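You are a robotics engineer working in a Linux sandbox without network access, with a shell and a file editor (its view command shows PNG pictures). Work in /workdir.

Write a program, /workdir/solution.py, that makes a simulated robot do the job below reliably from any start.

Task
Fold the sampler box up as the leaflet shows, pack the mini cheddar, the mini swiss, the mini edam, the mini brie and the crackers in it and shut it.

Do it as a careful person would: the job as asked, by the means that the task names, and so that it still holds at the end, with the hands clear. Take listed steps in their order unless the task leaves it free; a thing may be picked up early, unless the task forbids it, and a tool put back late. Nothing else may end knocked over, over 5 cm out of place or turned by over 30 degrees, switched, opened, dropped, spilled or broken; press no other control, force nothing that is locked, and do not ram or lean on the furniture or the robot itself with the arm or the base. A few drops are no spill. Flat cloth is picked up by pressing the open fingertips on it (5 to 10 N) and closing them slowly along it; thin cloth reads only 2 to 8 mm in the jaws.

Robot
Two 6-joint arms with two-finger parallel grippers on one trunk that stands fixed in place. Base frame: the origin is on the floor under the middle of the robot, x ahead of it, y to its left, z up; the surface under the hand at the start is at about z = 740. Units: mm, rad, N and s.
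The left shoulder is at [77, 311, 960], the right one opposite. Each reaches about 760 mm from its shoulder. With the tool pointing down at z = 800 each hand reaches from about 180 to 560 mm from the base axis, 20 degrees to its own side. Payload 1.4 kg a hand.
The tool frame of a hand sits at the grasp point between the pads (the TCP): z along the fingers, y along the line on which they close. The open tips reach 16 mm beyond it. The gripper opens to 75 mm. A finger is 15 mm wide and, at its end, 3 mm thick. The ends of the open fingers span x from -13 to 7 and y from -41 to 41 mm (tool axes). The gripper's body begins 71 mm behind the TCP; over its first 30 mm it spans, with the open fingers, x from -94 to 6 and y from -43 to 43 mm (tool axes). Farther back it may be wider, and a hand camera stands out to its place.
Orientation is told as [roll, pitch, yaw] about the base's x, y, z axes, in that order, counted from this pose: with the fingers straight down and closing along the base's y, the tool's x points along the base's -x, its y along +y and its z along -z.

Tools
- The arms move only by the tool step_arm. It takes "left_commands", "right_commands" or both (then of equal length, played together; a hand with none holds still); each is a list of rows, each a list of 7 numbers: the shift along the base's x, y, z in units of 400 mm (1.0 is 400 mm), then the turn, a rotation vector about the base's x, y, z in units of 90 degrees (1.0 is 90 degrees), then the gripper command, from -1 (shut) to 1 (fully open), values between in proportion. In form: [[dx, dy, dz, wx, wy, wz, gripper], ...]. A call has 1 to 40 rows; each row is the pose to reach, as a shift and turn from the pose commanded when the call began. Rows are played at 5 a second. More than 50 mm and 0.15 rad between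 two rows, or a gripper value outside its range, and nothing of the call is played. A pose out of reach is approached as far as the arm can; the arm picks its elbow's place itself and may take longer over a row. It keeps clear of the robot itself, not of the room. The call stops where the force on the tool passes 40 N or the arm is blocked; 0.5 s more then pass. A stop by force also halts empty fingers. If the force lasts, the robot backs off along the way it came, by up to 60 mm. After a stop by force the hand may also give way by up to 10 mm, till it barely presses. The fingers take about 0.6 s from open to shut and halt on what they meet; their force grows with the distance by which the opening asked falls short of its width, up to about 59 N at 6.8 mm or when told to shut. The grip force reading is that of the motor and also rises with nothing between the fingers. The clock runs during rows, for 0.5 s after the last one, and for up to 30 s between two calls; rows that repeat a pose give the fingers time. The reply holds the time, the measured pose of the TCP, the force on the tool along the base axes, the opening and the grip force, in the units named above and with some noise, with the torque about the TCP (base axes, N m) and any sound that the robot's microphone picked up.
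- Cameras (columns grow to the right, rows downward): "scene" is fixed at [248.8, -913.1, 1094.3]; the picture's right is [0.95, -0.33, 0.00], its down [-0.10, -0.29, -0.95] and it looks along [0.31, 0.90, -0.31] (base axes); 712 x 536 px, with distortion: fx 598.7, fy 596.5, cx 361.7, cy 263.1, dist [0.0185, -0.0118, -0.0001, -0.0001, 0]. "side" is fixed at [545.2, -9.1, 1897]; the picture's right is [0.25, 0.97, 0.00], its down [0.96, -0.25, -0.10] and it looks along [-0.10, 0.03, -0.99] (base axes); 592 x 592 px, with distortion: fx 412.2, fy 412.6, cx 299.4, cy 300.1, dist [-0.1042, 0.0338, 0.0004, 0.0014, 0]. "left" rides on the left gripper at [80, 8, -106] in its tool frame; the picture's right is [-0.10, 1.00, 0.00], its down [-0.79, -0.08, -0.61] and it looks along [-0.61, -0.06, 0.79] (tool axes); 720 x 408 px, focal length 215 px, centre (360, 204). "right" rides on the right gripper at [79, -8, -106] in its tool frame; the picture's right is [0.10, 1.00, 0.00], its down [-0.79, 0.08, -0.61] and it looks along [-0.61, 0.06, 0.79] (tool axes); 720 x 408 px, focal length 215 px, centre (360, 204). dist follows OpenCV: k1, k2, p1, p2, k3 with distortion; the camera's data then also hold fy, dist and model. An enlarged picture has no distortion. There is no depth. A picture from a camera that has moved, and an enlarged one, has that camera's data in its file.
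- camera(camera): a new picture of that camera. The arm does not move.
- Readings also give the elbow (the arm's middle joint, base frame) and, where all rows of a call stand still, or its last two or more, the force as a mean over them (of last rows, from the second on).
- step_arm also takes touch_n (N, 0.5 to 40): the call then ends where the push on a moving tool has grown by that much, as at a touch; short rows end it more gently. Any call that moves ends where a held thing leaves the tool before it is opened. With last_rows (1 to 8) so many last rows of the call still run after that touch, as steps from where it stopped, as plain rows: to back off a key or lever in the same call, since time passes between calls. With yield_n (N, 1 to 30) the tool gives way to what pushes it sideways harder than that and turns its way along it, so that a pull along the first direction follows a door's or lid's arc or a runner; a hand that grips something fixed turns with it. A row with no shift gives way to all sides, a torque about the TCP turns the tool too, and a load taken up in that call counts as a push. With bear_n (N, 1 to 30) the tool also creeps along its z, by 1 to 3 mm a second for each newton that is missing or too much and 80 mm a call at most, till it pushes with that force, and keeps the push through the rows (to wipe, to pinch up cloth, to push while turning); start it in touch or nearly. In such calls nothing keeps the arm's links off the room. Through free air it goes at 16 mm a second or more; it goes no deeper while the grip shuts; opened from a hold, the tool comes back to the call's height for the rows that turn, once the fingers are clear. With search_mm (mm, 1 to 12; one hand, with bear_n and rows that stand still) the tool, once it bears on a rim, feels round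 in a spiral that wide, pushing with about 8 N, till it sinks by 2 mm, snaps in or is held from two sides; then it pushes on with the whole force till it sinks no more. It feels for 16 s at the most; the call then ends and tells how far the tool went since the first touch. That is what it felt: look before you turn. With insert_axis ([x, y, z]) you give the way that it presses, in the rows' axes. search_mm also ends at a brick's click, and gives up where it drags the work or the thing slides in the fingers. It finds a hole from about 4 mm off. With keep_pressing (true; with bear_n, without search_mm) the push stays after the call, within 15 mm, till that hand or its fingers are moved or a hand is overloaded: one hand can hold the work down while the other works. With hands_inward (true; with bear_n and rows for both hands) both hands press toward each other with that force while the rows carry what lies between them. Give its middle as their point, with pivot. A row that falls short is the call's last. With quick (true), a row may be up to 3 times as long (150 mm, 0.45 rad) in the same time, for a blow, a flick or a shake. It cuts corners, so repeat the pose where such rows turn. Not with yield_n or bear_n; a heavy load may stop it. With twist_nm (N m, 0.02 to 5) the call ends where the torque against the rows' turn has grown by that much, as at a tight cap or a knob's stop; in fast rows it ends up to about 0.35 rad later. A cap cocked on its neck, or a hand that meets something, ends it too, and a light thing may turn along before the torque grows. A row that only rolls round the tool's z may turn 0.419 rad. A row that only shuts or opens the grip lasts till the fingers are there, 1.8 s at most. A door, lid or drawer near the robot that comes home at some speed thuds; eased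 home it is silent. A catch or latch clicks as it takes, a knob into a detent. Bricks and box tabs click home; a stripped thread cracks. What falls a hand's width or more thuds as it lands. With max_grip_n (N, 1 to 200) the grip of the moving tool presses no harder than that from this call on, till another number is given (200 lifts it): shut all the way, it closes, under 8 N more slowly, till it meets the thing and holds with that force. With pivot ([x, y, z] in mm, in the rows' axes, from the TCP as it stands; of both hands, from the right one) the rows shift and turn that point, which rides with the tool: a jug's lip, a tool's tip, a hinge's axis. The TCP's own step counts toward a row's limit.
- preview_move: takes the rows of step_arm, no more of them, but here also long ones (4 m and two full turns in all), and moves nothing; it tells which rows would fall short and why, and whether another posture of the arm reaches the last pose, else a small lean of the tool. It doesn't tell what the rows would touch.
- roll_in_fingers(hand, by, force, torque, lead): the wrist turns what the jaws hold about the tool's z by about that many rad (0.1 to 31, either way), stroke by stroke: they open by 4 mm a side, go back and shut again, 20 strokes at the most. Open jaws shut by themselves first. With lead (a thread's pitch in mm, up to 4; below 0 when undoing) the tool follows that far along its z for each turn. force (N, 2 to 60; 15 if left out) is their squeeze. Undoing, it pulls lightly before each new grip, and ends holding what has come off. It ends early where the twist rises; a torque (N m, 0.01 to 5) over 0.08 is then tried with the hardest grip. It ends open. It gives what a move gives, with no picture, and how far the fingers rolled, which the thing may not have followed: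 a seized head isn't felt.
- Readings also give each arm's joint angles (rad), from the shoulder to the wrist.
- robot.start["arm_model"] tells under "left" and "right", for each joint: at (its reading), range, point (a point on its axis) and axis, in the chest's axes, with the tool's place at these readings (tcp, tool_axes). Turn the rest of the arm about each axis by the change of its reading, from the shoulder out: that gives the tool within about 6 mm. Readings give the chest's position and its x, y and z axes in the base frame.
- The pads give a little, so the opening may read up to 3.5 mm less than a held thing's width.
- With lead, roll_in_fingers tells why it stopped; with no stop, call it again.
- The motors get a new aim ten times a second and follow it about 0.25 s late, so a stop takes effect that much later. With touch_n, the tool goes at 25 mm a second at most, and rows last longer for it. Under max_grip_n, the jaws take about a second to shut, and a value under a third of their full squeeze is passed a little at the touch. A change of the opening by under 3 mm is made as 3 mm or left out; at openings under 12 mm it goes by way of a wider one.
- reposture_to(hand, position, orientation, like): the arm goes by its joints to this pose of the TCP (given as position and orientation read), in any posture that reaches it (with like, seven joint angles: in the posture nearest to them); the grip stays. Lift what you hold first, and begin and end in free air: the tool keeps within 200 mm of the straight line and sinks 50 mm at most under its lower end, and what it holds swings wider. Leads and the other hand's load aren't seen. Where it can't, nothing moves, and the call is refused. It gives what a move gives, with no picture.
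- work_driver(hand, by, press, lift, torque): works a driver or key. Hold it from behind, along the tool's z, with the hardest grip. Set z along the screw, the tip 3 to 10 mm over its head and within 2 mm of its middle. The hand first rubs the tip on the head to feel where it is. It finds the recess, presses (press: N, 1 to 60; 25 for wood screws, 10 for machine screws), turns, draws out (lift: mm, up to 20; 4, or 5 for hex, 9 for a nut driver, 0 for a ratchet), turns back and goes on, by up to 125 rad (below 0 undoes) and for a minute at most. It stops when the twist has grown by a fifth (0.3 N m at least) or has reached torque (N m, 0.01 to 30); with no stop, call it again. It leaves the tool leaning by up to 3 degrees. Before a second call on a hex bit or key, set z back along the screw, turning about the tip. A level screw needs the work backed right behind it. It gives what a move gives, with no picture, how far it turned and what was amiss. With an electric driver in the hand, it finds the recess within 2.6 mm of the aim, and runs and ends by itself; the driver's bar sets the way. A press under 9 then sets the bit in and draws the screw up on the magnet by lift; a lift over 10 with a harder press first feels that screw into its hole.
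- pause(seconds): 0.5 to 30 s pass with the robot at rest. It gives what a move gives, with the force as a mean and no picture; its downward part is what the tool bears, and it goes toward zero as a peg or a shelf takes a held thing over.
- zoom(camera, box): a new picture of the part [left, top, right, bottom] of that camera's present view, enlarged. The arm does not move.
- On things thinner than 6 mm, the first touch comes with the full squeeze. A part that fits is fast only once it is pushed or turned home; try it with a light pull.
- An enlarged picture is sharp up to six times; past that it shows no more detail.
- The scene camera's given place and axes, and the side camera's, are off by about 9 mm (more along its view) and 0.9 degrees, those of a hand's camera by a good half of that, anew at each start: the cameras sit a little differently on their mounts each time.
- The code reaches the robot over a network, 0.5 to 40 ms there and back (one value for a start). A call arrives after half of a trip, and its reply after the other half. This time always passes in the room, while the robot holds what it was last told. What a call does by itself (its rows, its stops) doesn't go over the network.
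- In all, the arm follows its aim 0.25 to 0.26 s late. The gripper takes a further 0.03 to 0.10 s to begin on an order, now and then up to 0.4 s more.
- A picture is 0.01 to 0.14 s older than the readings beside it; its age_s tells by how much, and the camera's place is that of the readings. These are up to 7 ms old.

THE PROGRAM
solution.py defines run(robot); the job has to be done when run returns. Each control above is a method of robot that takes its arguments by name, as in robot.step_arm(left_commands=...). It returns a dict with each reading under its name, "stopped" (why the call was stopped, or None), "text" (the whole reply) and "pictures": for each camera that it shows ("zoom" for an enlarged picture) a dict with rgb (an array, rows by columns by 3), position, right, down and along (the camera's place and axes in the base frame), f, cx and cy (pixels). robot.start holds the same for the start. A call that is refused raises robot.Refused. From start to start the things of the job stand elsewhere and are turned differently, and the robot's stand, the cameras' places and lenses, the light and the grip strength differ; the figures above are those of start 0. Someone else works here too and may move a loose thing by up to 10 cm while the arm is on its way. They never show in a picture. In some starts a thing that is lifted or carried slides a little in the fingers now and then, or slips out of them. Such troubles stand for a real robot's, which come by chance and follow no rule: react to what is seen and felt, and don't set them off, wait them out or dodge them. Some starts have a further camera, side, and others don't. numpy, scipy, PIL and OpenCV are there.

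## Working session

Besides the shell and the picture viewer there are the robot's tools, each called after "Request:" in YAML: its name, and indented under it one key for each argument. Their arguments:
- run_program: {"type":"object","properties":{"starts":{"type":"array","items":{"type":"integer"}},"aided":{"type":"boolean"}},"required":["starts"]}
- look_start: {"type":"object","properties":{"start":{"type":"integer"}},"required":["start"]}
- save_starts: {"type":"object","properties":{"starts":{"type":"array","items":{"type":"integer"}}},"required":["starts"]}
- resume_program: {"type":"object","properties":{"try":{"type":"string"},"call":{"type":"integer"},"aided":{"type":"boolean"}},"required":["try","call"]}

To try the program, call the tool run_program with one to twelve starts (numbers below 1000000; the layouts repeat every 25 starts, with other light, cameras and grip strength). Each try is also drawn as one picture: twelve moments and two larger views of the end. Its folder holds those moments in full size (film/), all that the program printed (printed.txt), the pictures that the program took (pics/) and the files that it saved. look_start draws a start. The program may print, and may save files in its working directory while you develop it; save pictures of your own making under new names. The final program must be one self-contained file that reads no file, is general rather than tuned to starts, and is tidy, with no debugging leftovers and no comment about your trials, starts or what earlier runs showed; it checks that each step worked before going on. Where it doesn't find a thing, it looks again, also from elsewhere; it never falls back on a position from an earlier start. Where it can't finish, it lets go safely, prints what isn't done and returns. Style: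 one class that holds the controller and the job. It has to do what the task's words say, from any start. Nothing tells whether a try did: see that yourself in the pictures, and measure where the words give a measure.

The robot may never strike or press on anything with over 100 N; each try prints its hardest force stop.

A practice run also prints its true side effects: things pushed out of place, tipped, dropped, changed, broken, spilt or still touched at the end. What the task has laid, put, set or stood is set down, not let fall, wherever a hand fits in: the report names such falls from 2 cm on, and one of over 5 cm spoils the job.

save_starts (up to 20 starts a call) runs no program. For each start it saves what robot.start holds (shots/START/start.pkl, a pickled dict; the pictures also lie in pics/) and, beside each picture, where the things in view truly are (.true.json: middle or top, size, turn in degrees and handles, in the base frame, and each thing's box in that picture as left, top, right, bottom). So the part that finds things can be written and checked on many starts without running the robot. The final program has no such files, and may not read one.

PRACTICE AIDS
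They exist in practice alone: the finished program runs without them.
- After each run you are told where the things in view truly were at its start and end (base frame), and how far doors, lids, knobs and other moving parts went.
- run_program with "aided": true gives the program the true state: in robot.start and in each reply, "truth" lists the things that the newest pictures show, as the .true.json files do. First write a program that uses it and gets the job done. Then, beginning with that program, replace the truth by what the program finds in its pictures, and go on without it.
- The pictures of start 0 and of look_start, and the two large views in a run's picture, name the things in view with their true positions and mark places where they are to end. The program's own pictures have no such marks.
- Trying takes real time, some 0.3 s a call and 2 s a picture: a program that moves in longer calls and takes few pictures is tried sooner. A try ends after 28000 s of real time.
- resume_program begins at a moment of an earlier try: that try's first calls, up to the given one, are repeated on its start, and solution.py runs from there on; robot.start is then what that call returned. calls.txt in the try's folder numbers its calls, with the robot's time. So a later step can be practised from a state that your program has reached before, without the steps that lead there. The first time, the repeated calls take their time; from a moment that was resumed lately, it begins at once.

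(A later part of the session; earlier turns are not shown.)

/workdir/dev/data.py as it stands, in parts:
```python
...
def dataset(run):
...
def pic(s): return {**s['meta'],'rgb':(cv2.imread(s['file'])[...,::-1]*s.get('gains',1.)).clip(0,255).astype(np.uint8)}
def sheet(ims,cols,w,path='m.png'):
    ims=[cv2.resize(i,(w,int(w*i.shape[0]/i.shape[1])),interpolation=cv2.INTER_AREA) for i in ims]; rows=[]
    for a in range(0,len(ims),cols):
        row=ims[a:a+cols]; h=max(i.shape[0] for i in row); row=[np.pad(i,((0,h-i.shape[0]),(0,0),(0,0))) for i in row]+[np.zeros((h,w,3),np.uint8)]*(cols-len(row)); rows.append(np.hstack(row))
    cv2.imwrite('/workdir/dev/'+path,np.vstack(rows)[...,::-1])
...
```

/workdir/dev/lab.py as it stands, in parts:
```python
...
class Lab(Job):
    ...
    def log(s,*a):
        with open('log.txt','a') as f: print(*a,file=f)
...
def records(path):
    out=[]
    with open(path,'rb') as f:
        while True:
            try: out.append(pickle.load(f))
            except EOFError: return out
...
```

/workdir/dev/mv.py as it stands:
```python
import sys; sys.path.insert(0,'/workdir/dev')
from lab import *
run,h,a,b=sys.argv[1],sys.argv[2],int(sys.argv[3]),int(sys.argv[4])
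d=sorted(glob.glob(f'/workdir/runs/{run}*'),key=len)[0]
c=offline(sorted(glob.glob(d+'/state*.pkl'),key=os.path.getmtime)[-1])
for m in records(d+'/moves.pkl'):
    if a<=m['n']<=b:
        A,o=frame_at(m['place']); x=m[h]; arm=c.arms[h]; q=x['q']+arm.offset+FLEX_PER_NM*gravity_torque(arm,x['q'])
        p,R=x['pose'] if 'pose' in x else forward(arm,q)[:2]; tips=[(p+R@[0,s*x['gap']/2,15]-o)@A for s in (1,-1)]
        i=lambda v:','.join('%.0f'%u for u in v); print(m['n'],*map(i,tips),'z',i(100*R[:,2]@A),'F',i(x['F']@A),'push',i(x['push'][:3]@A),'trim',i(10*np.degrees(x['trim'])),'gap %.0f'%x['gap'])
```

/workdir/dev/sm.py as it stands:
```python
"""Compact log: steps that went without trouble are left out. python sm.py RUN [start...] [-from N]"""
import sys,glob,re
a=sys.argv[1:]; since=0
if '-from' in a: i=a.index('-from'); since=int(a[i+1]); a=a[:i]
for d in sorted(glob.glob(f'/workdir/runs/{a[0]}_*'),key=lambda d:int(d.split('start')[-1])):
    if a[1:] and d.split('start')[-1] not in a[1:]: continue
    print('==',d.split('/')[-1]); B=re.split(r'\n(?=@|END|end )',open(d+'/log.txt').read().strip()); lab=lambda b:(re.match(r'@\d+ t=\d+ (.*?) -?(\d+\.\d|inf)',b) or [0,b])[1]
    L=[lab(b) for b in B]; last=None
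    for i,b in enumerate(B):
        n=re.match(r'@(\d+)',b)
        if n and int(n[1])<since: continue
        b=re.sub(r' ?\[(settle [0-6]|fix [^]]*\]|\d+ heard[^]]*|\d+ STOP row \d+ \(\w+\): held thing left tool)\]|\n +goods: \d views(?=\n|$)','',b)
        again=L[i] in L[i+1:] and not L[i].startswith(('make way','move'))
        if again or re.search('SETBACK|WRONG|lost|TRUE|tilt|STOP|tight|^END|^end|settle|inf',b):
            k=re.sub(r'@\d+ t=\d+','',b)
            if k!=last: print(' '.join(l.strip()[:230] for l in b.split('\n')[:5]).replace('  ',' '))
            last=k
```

```bash
cd /workdir/dev
cat > ob.py <<'E'
"""python ob.py RUN n [cams] : the pictures of the first observation after call n"""
from data import *
run,n=sys.argv[1],int(sys.argv[2]); cams=sys.argv[3].split(',') if len(sys.argv)>3 else ['scene','side','left','right']
r=next(r for r in dataset(run) if r['kind']=='observe' and r['shots'][0]['n']>n)
sheet([pic(s) for s in r['shots'][-4:] if s['cam'] in cams],2,640)
E
python ob.py 093_start3 2400; python mv.py 093_start3 left 2340 2480 | cut -c1-75
```

```text
2343 -14,-119,192 18,-51,191 z -33,14,-93 F 3,-2,-0 push 0,0,0 trim 0,0,0,0
2348 174,-610,199 111,-570,198 z -17,-29,-94 F -1,-0,-0 push 0,0,0 trim 0,0
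2353 136,-589,199 78,-542,198 z -21,-27,-94 F 0,-0,0 push 0,0,0 trim 1,1,0,
2358 107,-378,267 137,-310,276 z -49,32,-81 F -0,-2,1 push 0,0,0 trim 0,0,0
2360 106,-397,264 129,-326,273 z -49,27,-83 F -1,-1,1 push 0,0,0 trim -2,-1
2362 73,-140,76 59,-131,83 z 4,62,-78 F -0,-1,1 push 0,0,0 trim 0,0,0,0,0,0
2365 63,-132,62 63,-132,62 z 0,62,-79 F -1,0,1 push 0,0,0 trim -2,-3,-3,5,-
2367 60,-120,38 60,-120,38 z -0,61,-79 F -0,-1,1 push 0,0,0 trim -1,0,-2,-2
2369 63,-121,40 63,-121,40 z 0,62,-78 F -1,-1,-2 push 0,0,0 trim -1,-2,-1,1
2371 62,-123,40 62,-123,40 z 0,61,-79 F 0,1,0 push 0,0,0 trim -1,-4,-3,5,-1
2373 63,-114,40 63,-114,40 z 1,62,-79 F -1,0,-2 push 0,0,0 trim -1,-6,-1,2,
2375 63,-108,41 63,-108,41 z 1,61,-79 F -2,-1,0 push 0,0,0 trim 1,-7,1,-0,1
2377 62,-110,40 62,-110,40 z 0,61,-79 F -2,-2,-0 push 0,0,0 trim 4,-8,3,-6,
2380 62,-110,40 62,-110,40 z 0,61,-79 F -1,-1,-1 push 0,0,0 trim 4,-8,3,-6,
2382 62,-110,40 62,-110,40 z 0,61,-79 F -1,-2,-1 push 0,0,0 trim 4,-8,3,-6,
2384 62,-110,40 62,-110,40 z 0,61,-79 F -3,-2,-1 push 0,0,0 trim 4,-8,3,-6,
2386 62,-110,40 62,-110,40 z 0,61,-79 F -1,-2,-1 push 0,0,0 trim 4,-8,3,-6,
2388 62,-110,40 62,-110,40 z 0,61,-79 F -3,-1,-2 push 0,0,0 trim 4,-8,3,-6,
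2390 62,-110,40 62,-110,40 z 0,61,-79 F -3,-2,-1 push 0,0,0 trim 4,-8,3,-6,
2392 62,-109,40 62,-109,40 z 0,61,-79 F -2,-1,-1 push 0,0,0 trim 4,-8,3,-6,
2394 62,-109,40 62,-109,40 z 0,61,-79 F -1,-1,-1 push 0,0,0 trim 4,-8,3,-6,
2396 62,-109,40 62,-109,40 z 0,61,-79 F -2,-2,-1 push 0,0,0 trim 4,-8,3,-6,
2398 62,-109,40 62,-109,40 z 0,61,-79 F -1,-1,-2 push 0,0,0 trim 4,-8,3,-6,
2400 62,-109,40 62,-109,40 z 0,61,-79 F -3,-1,-1 push 0,0,0 trim 4,-8,3,-6,
2402 62,-109,40 62,-109,40 z 0,61,-79 F -2,-2,-1 push 0,0,0 trim 4,-8,3,-6,
2404 62,-109,40 62,-109,40 z 0,61,-79 F -2,-1,-0 push 0,0,0 trim 4,-8,3,-6,
2406 62,-109,40 62,-109,40 z 0,61,-79 F -1,-2,-1 push 0,0,0 trim 4,-8,3,-6,
2408 62,-109,40 62,-109,40 z 0,61,-79 F -2,-1,-0 push 0,0,0 trim 4,-8,3,-6,
2410 61,-161,102 61,-161,102 z -1,62,-79 F 1,2,-0 push 0,0,0 trim 4,-8,3,-6
2412 -53,-109,174 -48,-43,207 z 0,45,-89 F 4,-1,-1 push 0,0,0 trim 0,0,0,0,
2414 -51,-112,147 -51,-46,182 z -0,47,-88 F 0,-0,1 push 0,0,0 trim -3,-1,-7
2416 -49,-103,135 -49,-38,170 z 0,47,-88 F -1,-1,1 push 0,0,0 trim 2,-2,-0,
2418 -50,-105,124 -50,-39,159 z -0,47,-88 F -0,-1,2 push 0,0,0 trim 1,-3,3,
2420 -50,-105,124 -50,-39,159 z 0,47,-88 F 3,-2,2 push 0,0,0 trim 3,-1,2,-6
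2422 -50,-105,123 -50,-39,158 z -0,47,-88 F 3,-1,0 push 0,0,0 trim 4,0,2,-8
2424 -50,-104,121 -51,-39,156 z 0,47,-88 F 2,-1,0 push 0,0,0 trim 4,1,2,-8,
2426 -50,-104,122 -50,-39,157 z -0,47,-88 F -2,-1,0 push 0,0,0 trim 4,-1,2,
2428 -52,-109,108 -50,-44,143 z -0,47,-88 F 0,0,0 push 0,0,0 trim 4,-2,2,-7
2430 -53,-118,101 -53,-52,136 z -1,47,-88 F -0,0,1 push 0,0,0 trim -0,-1,-1
2432 -52,-116,102 -52,-50,136 z -1,47,-88 F 1,1,2 push 0,0,0 trim -1,-2,0,1
2434 -52,-116,101 -52,-50,136 z -1,47,-88 F 1,0,1 push 0,0,0 trim -1,-2,0,1
2436 -52,-116,101 -51,-50,136 z -0,47,-88 F 1,1,2 push 0,0,0 trim -1,-2,0,1
2438 -52,-116,101 -51,-50,136 z -0,47,-88 F 1,-0,2 push 0,0,0 trim -1,-2,0,
2440 -52,-116,101 -51,-50,136 z -0,47,-88 F 1,0,0 push 0,0,0 trim -1,-2,0,1
2442 -52,-116,101 -51,-50,135 z -0,47,-88 F 1,1,1 push 0,0,0 trim -1,-2,0,1
2444 -52,-116,100 -51,-50,135 z -0,47,-88 F 1,1,1 push 0,0,0 trim -1,-2,0,1
2446 -52,-116,100 -51,-50,135 z -0,47,-88 F 1,-0,1 push 0,0,0 trim -1,-2,0,
2448 -52,-116,100 -51,-50,135 z -0,47,-88 F 0,1,0 push 0,0,0 trim -1,-2,0,1
2450 -50,-107,121 -50,-48,138 z -0,28,-96 F 3,-2,-1 push 0,0,0 trim -1,-2,0
2452 -50,-107,132 -50,-46,142 z 0,16,-99 F 4,-3,0 push 0,0,0 trim 0,0,-0,3,
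2454 -51,-109,124 -51,-47,134 z 1,16,-99 F -0,-6,6 push 0,1,-1 trim 4,1,6,-
2456 -51,-112,117 -51,-49,125 z 0,13,-99 F -2,-10,8 push 0,2,-2 trim 12,3,9
2458 -50,-116,114 -51,-52,122 z 1,12,-99 F -0,-12,8 push -0,3,-1 trim 18,8,
2460 -50,-116,112 -50,-52,120 z 1,12,-99 F -0,-14,9 push 0,4,-1 trim 18,10,
2462 -50,-115,102 -51,-51,109 z 1,12,-99 F 0,-18,9 push 0,4,-0 trim 18,15,1
2464 -52,-123,88 -52,-58,98 z 0,15,-99 F -3,-12,5 push -0,4,-0 trim 18,15,7
2466 -52,-119,82 -53,-55,95 z 0,20,-98 F -4,-13,5 push -0,4,0 trim 18,12,1,
2468 -51,-120,77 -53,-56,92 z -0,23,-97 F -2,-16,6 push -0,4,0 trim 18,10,0
2470 -53,-122,66 -54,-59,85 z 0,29,-96 F -3,-13,3 push -0,4,0 trim 18,10,-0
2472 -54,-118,54 -55,-58,77 z -1,36,-93 F -1,-15,4 push 0,4,0 trim 18,7,3,-
2474 -54,-126,75 -54,-52,85 z -1,13,-99 F 4,-9,4 push 0,0,0 trim 18,7,3,-57
2476 -58,-131,43 -58,-58,60 z -4,22,-97 F -1,-5,5 push 0,0,-3 trim 18,6,4,-
2478 -58,-127,34 -58,-57,59 z -2,34,-94 F -0,-8,16 push 0,0,-7 trim 18,6,4,
2480 -58,-124,37 -58,-53,64 z -2,35,-94 F -1,-8,8 push 0,0,0 trim 18,6,4,-5Traceback (most recent call last):
  File "/workdir/dev/ob.py", line 5, in <module>
    sheet([pic(s) for s in r['shots'][-4:] if s['cam'] in cams],2,640)
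    ~~~~~^^^^^^^^^^^^^^^^^^^^^^^^^^^^^^^^^^^^^^^^^^^^^^^^^^^^^^^^^^^^^
  File "/workdir/dev/data.py", line 18, in sheet
    ims=[cv2.resize(i,(w,int(w*i.shape[0]/i.shape[1])),interpolation=cv2.INTER_AREA) for i in ims]; rows=[]
                               ^^^^^^^
AttributeError: 'dict' object has no attribute 'shape'
```

View /workdir/dev/m.png

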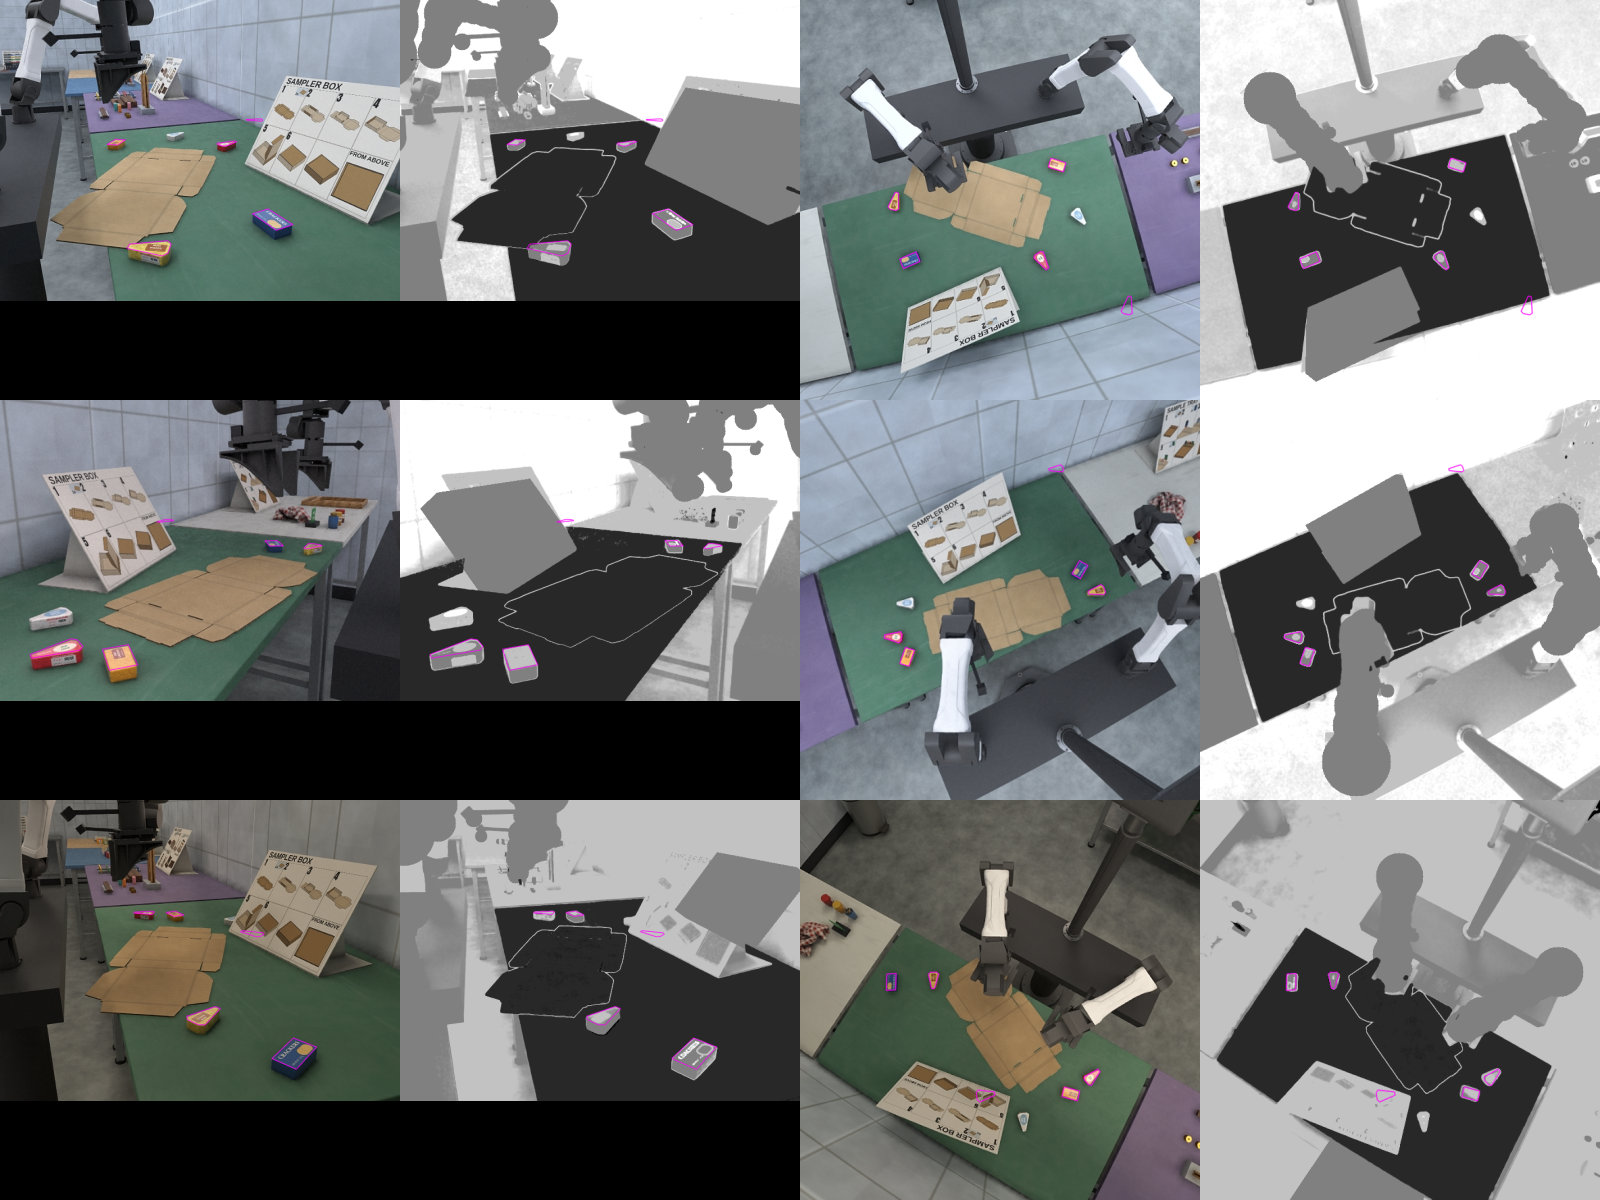

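```bash
cd /workdir/dev; sed -i "s/sheet(\[pic(s) for/sheet([pic(s)['rgb'] for/" ob.py; python ob.py 093_start3 2400 scene,left; python mv.py 093_start22 left 2120 2200 | cut -c1-70 | awk 'NR%2==0'; grep -n "def shut" -A48 job.py | head -70
```

```text
2123 63,-108,40 63,-108,40 z 0,74,-68 F -2,-2,-1 push 0,0,0 trim 2,-3,
2127 63,-108,40 63,-108,40 z 0,74,-68 F -2,-1,-0 push 0,0,0 trim 2,-3,
2131 62,-159,101 62,-159,101 z -1,75,-67 F -0,1,-0 push 0,0,0 trim 2,-
2135 -50,-113,149 -50,-48,184 z -0,47,-88 F -0,-0,1 push 0,0,0 trim -1
2139 -51,-102,125 -51,-37,160 z -1,47,-88 F -1,-1,2 push 0,0,0 trim 2,
2143 -53,-110,112 -52,-44,147 z -1,47,-88 F -1,1,1 push 0,0,0 trim 2,2
2147 -49,-113,102 -49,-47,138 z 0,48,-88 F -0,1,1 push 0,0,0 trim -4,0
2151 -49,-113,102 -49,-48,138 z 1,48,-88 F -0,1,1 push 0,0,0 trim -4,0
2155 -49,-113,101 -49,-48,137 z 1,48,-88 F 1,1,1 push 0,0,0 trim -4,0,
2159 -49,-113,101 -49,-48,137 z 1,48,-88 F 0,-1,1 push 0,0,0 trim -4,0
2163 -49,-108,116 -49,-48,135 z -0,31,-95 F 4,-1,-1 push 0,0,0 trim -4
2167 -49,-108,125 -50,-47,135 z 1,17,-99 F -1,-6,5 push -0,2,-1 trim 3
2171 -50,-107,114 -50,-35,125 z 0,16,-99 F -1,-13,10 push -0,4,-1 trim
2175 -50,-100,113 -51,-31,131 z -0,26,-97 F -3,-13,10 push -0,4,-0 tri
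2179 -63,-47,101 -60,8,131 z -4,47,-88 F -2,-2,8 push -0,4,0 trim 3,18
2183 -64,-47,92 -62,6,126 z -3,54,-84 F -4,1,8 push -0,4,0 trim -11,18
2187 -60,-63,83 -60,-8,121 z -2,56,-83 F -3,0,8 push -0,4,0 trim -14,1
2191 -52,-73,82 -52,-9,120 z 2,52,-86 F 2,1,5 push -0,3,0 trim -11,18,
2195 -53,-73,100 -53,-3,129 z 0,39,-92 F 1,1,13 push 0,0,0 trim -5,18,
2199 -58,-70,74 -57,-11,119 z 0,61,-80 F -2,1,2 push 0,0,-7 trim -4,18
313:    def shut(self):
314-        swing, tuck, brace = self.plan_shut()
315-        rear, h = swing.hand, tuck.hand
316-        self.begin(swing)
317-        self.follow({rear: swing.keys[2:]}, 0, 4)
318-        self.angles.update(back=90, lid=58)
319-        self.show(rear, swing.keys[-1])
320-        self.begin(tuck)
321-        self.follow({h: tuck.keys[2:3]}, 1, 3)
322-        self.show(h, tuck.keys[2])
323-        self.withdraw(rear, -45 * swing.keys[-1].R[:, 2])
324-        self.begin(brace)
325-        self.follow({rear: brace.keys[2:3]}, 1, 3)
326-        self.show(rear, brace.keys[2])
327-        self.keep = swing, tuck, brace
328-        self.save()
329-        self.tuck(*self.keep)
330-
331-    def tuck(self, swing, tuck, brace):
332-        rear, h = swing.hand, tuck.hand
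333-        for k in tuck.keys[3:9]:
334-            share = np.linalg.norm(k.push[:2]) / np.linalg.norm(brace.keys[-1].push[:2])
335-            self.follow({h: [k], rear: [pushing(brace.keys[-1], share)]}, 1, 3, most=4)
336-            self.show(h, k)
337-        for k in tuck.keys[9:]:
338-            self.follow({h: [k]}, 1)
339-            self.show(h, k)
340-        self.follow({rear: brace.keys[1::-1]})
341-        self.angles.update(lid=90, flap=90)
342-        self.stand_by()
343-
344-    def prop_lid(self):
345-        stroke, pin = self.pinned("prop", self.prop_options, "base", {(x, y): 0.002 * -y for x in (-50, 0, 50) for y in (-55, -30, 0)})
346-        h, keys = stroke.hand, stroke.keys
347-        self.follow({h: keys[2:3]}, 1, 4)
348-        self.follow({h: keys[3:4]}, 4, max_grip_n=6)
349-        self.run_keys(h, keys[4:-2], self.watch, every=4)
350-        self.run_keys(h, keys[-2:-1], self.watch, 2)
351-        self.follow({h: keys[-1:]})
352-        self.angles.update(back=15, lid=-3)
353-        self.release(stroke, pin)
354-
355-    def swing_lid(self, top):
356-        stroke, pin = self.pinned("swing", lambda h: self.swing_options(h, top), "base", {(x, y): 0.002 * -y for x in (-50, 0, 50) for y in (-70, -50)})
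357-        self.run_keys(stroke.hand, stroke.keys[2:], self.watch, every=4)
358-        self.angles.update(back=rest_angle(90), lid=rest_angle(top))
359-        self.release(stroke, pin)
360-
361-    def begin(self, option):
```

View /workdir/dev/m.png

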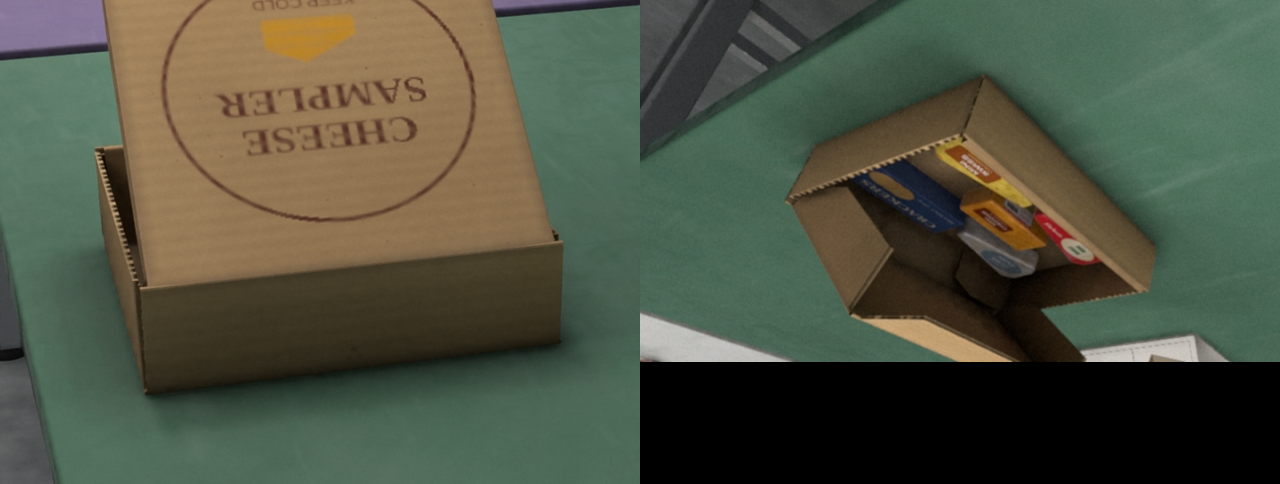

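```bash
cd /workdir/dev; grep -n "def tuck_options" -A34 job.py; ls ../runs/074*; grep -v "^Traceback" ../runs/074_start22/printed.txt | cut -c1-250 | tail -32; python mv.py 093_start3 right 2380 2484 | cut -c1-70 | awk 'NR%3==0'
```

```text
264:    def tuck_options(self, h):
265-        """One fingertip takes over the half-shut lid, the other folds the flap in; the first then presses the lid home."""
266-        out, rest = self.crease("front", 0)[1], self.angles["flap"]
267-
268-        def family(along, flip, pitch, slant):
269-            def on_lid(lid, flap, behind, slant, clear=0.0, force=0.0, **more):
270-                angles = {"back": 90, "lid": lid, "flap": flap}
271-                return key(self.spot("lid", along, 347.5 - behind, -CARD / 2 - clear, **angles), hand_axes(out, slant + lid - 90, pitch, flip),
272-                           75, -force * UP, touch=(low_corner(pitch), -flip), angles=angles, **more)
273-
274-            def on_flap(lid, flap, reach, force, clear):
275-                angles = {"back": 90, "lid": lid, "flap": flap}
276-                axes, origin = self.frames(**angles)["flap"]
277-                gap = min((reach * np.sin(rad(flap)) + CARD / 2 + clear) / np.sin(rad(slant)), 75)
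278-                return key(origin + axes @ [along, 347.5 + reach, -CARD / 2], hand_axes(out, slant + lid - 90, pitch, flip), gap,
279-                           force * axes[:, 2], 5, (low_corner(pitch), flip), angles)
280-
281-            near, home = on_lid(58, rest, 20, 60, 12), on_lid(91, 90, 40, 18, force=7)
282-            return [raised(near, 45, 15 * out), near, on_lid(62, rest, 20, 56, step=4),
283-                    on_flap(63, rest, 36, 0, 0), on_flap(64, (rest + 106) / 2, 33, 4, 2), on_flap(66, 106, 30, 7, 4),
284-                    on_flap(73, 106, 30, 7, 4), on_flap(79, 104, 28, 6, 2),
285-                    on_lid(80, 97, 40, 18), on_lid(86, 95, 40, 18, force=3), home, pushing(home, 0), raised(pushing(home, 0), 55)]
286-
287-        return self.options(h, family, {"along": spread((-50, -25, 0, 25, 50), 0.003), "flip": spread((1, -1)), "slant": spread((36, 45), 0.02, 36),
288-                                        "pitch": spread((-30, -15, 0, 15, 30), 0.01)}, ("lid", "flap"), pressed=("front", "top", "inner"))
289-
290-    def brace_options(self, h, along):
291-        """The closed fingers stand behind the upright back wall."""
292-        out, angles = self.crease("back", 0)[1], {"back": 90, "lid": 62}
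293-        point = self.spot("back", along, 141.0, -CARD / 2 - 3, **angles)
294-
295-        def family(tilt, spin, skew):
296-            R = hand_axes(out, tilt, skew=skew) @ turn(UP * rad(spin))
297-            near = key(point + 14 * out, R, 0, step=12, angles=angles)
298-            return [raised(near, 55, 35 * out), near, key(point, R, 0, step=4, angles=angles), key(point, R, 0, -7 * out, angles=angles)]
calls.txt
film.png
log.pkl
printed.txt
solution.py
state1211.pkl
state1247.pkl
state1265.pkl
state1295.pkl
state1335.pkl
state1373.pkl
state1413.pkl
state1451.pkl
state1495.pkl
state1573.pkl
state1637.pkl
state1640.pkl
  held 42.9 15.3
flap=60 wing+=99 lid=-1 wing-=96 back=30 box [401.0, 2.0, 741.0] -179.0 tilt 0
SAVED  1451 t 1216.7
cheddar 4.0 True left 3.4 {flip: -1, pitch: 0}
  settled [-2.  -0.1 -0.4]
  held 39.7 12.5
flap=60 wing+=99 lid=-1 wing-=96 back=30 box [401.0, 2.0, 741.0] -179.0 tilt 0
SAVED  1495 t 1252.3
shut 3.5 4.5 right 1.9 {along: 62, flip: -1, skew: 0, lean: 55, pitch: 20} left 2.6 {along: -50, flip: 1, slant: 36, pitch: 0} right 3.1 {tilt: 48, spin: 270, skew: 0}
  settled [ 1.2 -0.7  0.4]
{'back': 91, 'lid': 58} right [-2.1 -0.4  1. ] [-1.6  1.   1.8] gap 74/75 flap=59.5 lid=59.3 back=90.5 [401.0, 2.0, 741.0] -179.0
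  settled [-0.4 -0.1 -0.6]
{'back': 90, 'lid': 62, 'flap': 60} left [-0.4  1.8  2.8] [0.4 0.3 2.1] gap 75/75 flap=57.8 lid=60.5 back=90.5 [401.0, 2.0, 741.0] -179.0
  settled [1.7 0.1 1.8]
{'back': 90, 'lid': 62} right [-0.4  2.   0.7] [-0.1  2.1  0.4] gap 0/0 flap=57.8 lid=61.2 back=90.5 [401.0, 2.0, 741.0] -179.0
SAVED  1573 t 1302.4
{'back': 90, 'lid': 63, 'flap': 60} left [-0.9 -2.   0.4] [ 2.9 -1.7 -0.2] gap 55/55 flap=58.7 lid=62.6 back=90.5 [401.0, 2.0, 741.0] -179.0
{'back': 90, 'lid': 64, 'flap': 83} left [ 1.7  4.6 -3.3] [ 3.4 -4.8  1.2] gap 61/62 flap=101.0 lid=62.8 back=90.3 [401.0, 6.0, 741.0] -178.0
{'back': 90, 'lid': 66, 'flap': 106} left [ 1.8 18.6  1. ] [-3.6 -0.2  1.5] gap 58/58 flap=131.1 lid=59.1 back=89.9 [401.0, 6.0, 741.0] -178.0
   STOP 1595 stopped in row 2 (left hand): the held thing left the tool; the commanded pose is now the 
{'back': 90, 'lid': 73, 'flap': 106} left [-0.5 21.1 11.2] [-4.2  2.4  1.1] gap 58/58 flap=128.8 lid=58.6 back=90.5 [402.0, 14.0, 741.0] -179.0
   STOP 1602 stopped in row 3 (left hand): the held thing left the tool; the commanded pose is now the 
{'back': 90, 'lid': 79, 'flap': 104} left [ 5.2 10.8  7.6] [-2.   0.9  2.1] gap 51/52 flap=138.9 lid=70.5 back=90.5 [399.0, 21.0, 741.0] -178.0
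{'back': 90, 'lid': 80, 'flap': 97} left [  4.9 -19.3  -3.2] [ 4.8 -1.3  0.9] gap 75/75 flap=95.8 lid=80.2 back=90.4 [399.0, 33.0, 741.0] -176.0
{'back': 90, 'lid': 86, 'flap': 95} left [  4.  -20.3 -15.3] [-4.4  0.7  2.8] gap 75/75 flap=88.7 lid=91.6 back=90.3 [399.0, 33.0, 741.0] -176.0
{'back': 90, 'lid': 91, 'flap': 90} left [  4.4 -18.6  -1.4] [-2.1 -2.  11.2] gap 75/75 flap=88.3 lid=92.0 back=90.0 [399.0, 33.0, 741.0] -176.0
{'back': 90, 'lid': 91, 'flap': 90} left [  4.  -16.4  -1. ] [ 3.8 -2.3  4.1] gap 75/75 flap=88.0 lid=92.2 back=89.8 [399.0, 32.0, 741.0] -176.0
{'back': 90, 'lid': 91, 'flap': 90} left [  1.5 -10.3  -5.8] [-1.  -0.6 -0.8] gap 75/75 flap=88.0 lid=92.2 back=89.8 [399.0, 32.0, 741.0] -176.0
flap=88 box [399.0, 32.0, 741.0] -176.0 tilt 0
SAVED  1637 t 1336.1
flap=88 box [399.0, 32.0, 741.0] -176.0 tilt 0
SAVED  1640 t 1356.6
2384 56,269,158 56,313,97 z -35,-76,-54 F 0,-0,1 push 0,0,0 trim 2,-0,
2390 57,268,160 57,311,99 z -34,-77,-54 F 1,-1,-0 push 0,0,0 trim 2,-1
2396 58,139,271 58,182,209 z -34,-77,-54 F -1,0,0 push 0,0,0 trim 3,-4
2402 59,-12,273 58,31,212 z -34,-77,-54 F 2,2,-0 push 0,0,0 trim 1,-1,
2408 58,-90,203 58,-47,141 z -34,-77,-53 F 1,3,0 push 0,0,0 trim 1,4,-
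2414 57,-89,207 57,-47,145 z -34,-78,-53 F 1,2,0 push 0,0,0 trim 1,1,-
2420 57,-89,208 57,-47,146 z -34,-78,-53 F 1,2,0 push 0,0,0 trim 1,1,-
2426 57,-89,207 57,-47,145 z -34,-78,-53 F 1,1,0 push 0,0,0 trim 1,1,-
2432 57,-90,207 57,-48,145 z -34,-78,-53 F 1,1,1 push 0,0,0 trim 0,0,0
2438 -48,133,67 -48,133,67 z 1,-74,-67 F -0,1,1 push 0,0,0 trim 2,-1,-
2444 -50,120,41 -50,120,41 z 0,-74,-67 F -0,-1,0 push 0,0,0 trim 0,0,-
2450 -49,106,40 -49,106,40 z 0,-74,-67 F 0,1,-0 push 0,0,0 trim 2,-1,-
2456 -52,110,40 -52,110,40 z -1,-74,-67 F -0,6,-1 push -0,-2,0 trim 2,
2462 -54,116,34 -54,116,34 z -2,-72,-69 F 0,13,-2 push -0,-4,0 trim 11
2468 -54,116,34 -54,116,34 z -2,-72,-70 F -1,15,-0 push 0,-4,0 trim 18
2474 -54,115,36 -54,115,36 z -2,-73,-69 F 1,8,-0 push 0,0,0 trim 18,-1
2480 -53,111,41 -53,111,41 z -1,-74,-67 F 1,8,0 push 0,0,0 trim 18,-1,
```

```bash
cd /workdir/dev; cat > ck.py <<'E'
from lab import *
for d in sorted(glob.glob(f'/workdir/runs/{sys.argv[1]}_*')):
    L=[(int(m[1]),m[2]) for m in re.finditer(r'^@(\d+) t=\d+ (.*)$',open(d+'/log.txt').read(),re.M)]; M=records(d+'/moves.pkl')
    for (a,l),(b,_) in zip(L,L[1:]+[(9999,0)]):
        if sys.argv[2] in l and 'inf' not in l:
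            h={'l':'left','r':'right'}[l.split()[4][0]]; X=[m[h] for m in M if a<m['n']<=b]; G=[x for x in X if x['grip']>1.5]
            print(d[-7:],a,l.split()[0],re.findall(r'gri=\S+',l)[:1],'gap',[round(x['gap'],1) for x in G[:1]+G[-1:]],'grip',[round(x['grip'],1) for x in G[:3]],'max',max([x['grip'] for x in G],default=0),'Fz',max(x['F'][2] for x in X),'tip z',np.round([(x['pose'][0]+15*x['pose'][1][:,2])[2]-TABLE for x in G[:1]+G[-1:]]))
E
python ck.py 093 crackers; python ck.py 092 crackers; grep -c heard ../runs/093*/log.txt; grep -h heard ../runs/093_start{2,11,17}/log.txt | cut -c1-200; grep -A1 "^@1[12][0-9][0-9]" ../runs/093_start11/log.txt | cut -c1-150
```

```text
_start1 198 move ['gri=[1_0]'] gap [41.6, 40.9] grip [3.7, 6.1, 6.3] max 6.7 Fz 1.5 tip z [6. 4.]
start16 2092 fetch [] gap [] grip [] max 0 Fz 1.6 tip z []
start16 2117 fetch [] gap [] grip [] max 0 Fz 1.7 tip z []
start16 2138 pack ['gri=[1_0]'] gap [41.6, 40.2] grip [3.0, 6.5, 6.3] max 6.8 Fz 1.8 tip z [2. 2.]
start17 2060 pack ['gri=[_1_28]'] gap [41.5, 37.9] grip [3.2, 5.6, 5.9] max 6.6 Fz 10.9 tip z [ 5. 16.]
_start2 173 move ['gri=[1_0]'] gap [41.3, 37.4] grip [2.8, 6.9, 6.3] max 6.9 Fz 1.6 tip z [6. 4.]
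start22 1790 pack ['gri=[1_0]'] gap [38.6, 38.6] grip [6.8, 7.0, 6.8] max 7.2 Fz 3.6 tip z [73.  9.]
_start3 2033 pack ['gri=[-1_28]'] gap [41.5, 40.0] grip [3.4, 9.3, 9.9] max 9.9 Fz 3.3 tip z [6. 6.]
_start5 1897 move ['gri=[-1_47]'] gap [40.6, 40.6] grip [7.2, 7.5, 7.3] max 7.6 Fz 4.2 tip z [76.  5.]
_start5 1943 pack ['gri=[_1_15]'] gap [42.2, 41.6] grip [7.4, 5.6, 5.9] max 7.4 Fz 1.5 tip z [6. 7.]
_start9 1684 pack ['gri=[-1_28]'] gap [41.4, 40.8] grip [3.3, 6.1, 6.1] max 6.5 Fz 7.3 tip z [ 5. 11.]
_start1 236 move ['gri=[-1__0]'] gap [41.3, 40.9] grip [6.6, 6.0, 5.2] max 6.6 Fz 1.3 tip z [3. 3.]
../runs/093_start0/log.txt:0
../runs/093_start1/log.txt:0
../runs/093_start11/log.txt:0
../runs/093_start16/log.txt:1
../runs/093_start17/log.txt:2
../runs/093_start2/log.txt:2
../runs/093_start22/log.txt:1
../runs/093_start3/log.txt:1
../runs/093_start5/log.txt:1
../runs/093_start9/log.txt:3
   -> [197 heard: crack]
   -> [1298 heard: click, click]
   -> [1485 heard: click, click]
   -> [2085 heard: crack]
@1160 t=874 press the tabs home 4.5 l2.9 alo=0,fli=1,ske=0
   ->
@1195 t=898 press the tabs home 4.2 l4.9 alo=40,fli=-1,ske=0
   -> [settle 3]
@1228 t=920 press the tabs home 3.8 l3.9 alo=-40,fli=1,ske=-12
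   ->
@1261 t=944 lift the wing- 1.9 r2.4 alo=312,fli=1,pit=0
   -> (417,108,173) off [-8.5  8.5 -5.9] inner=95 nip4:0 nip4:0 nip4:0 nip4:0
```

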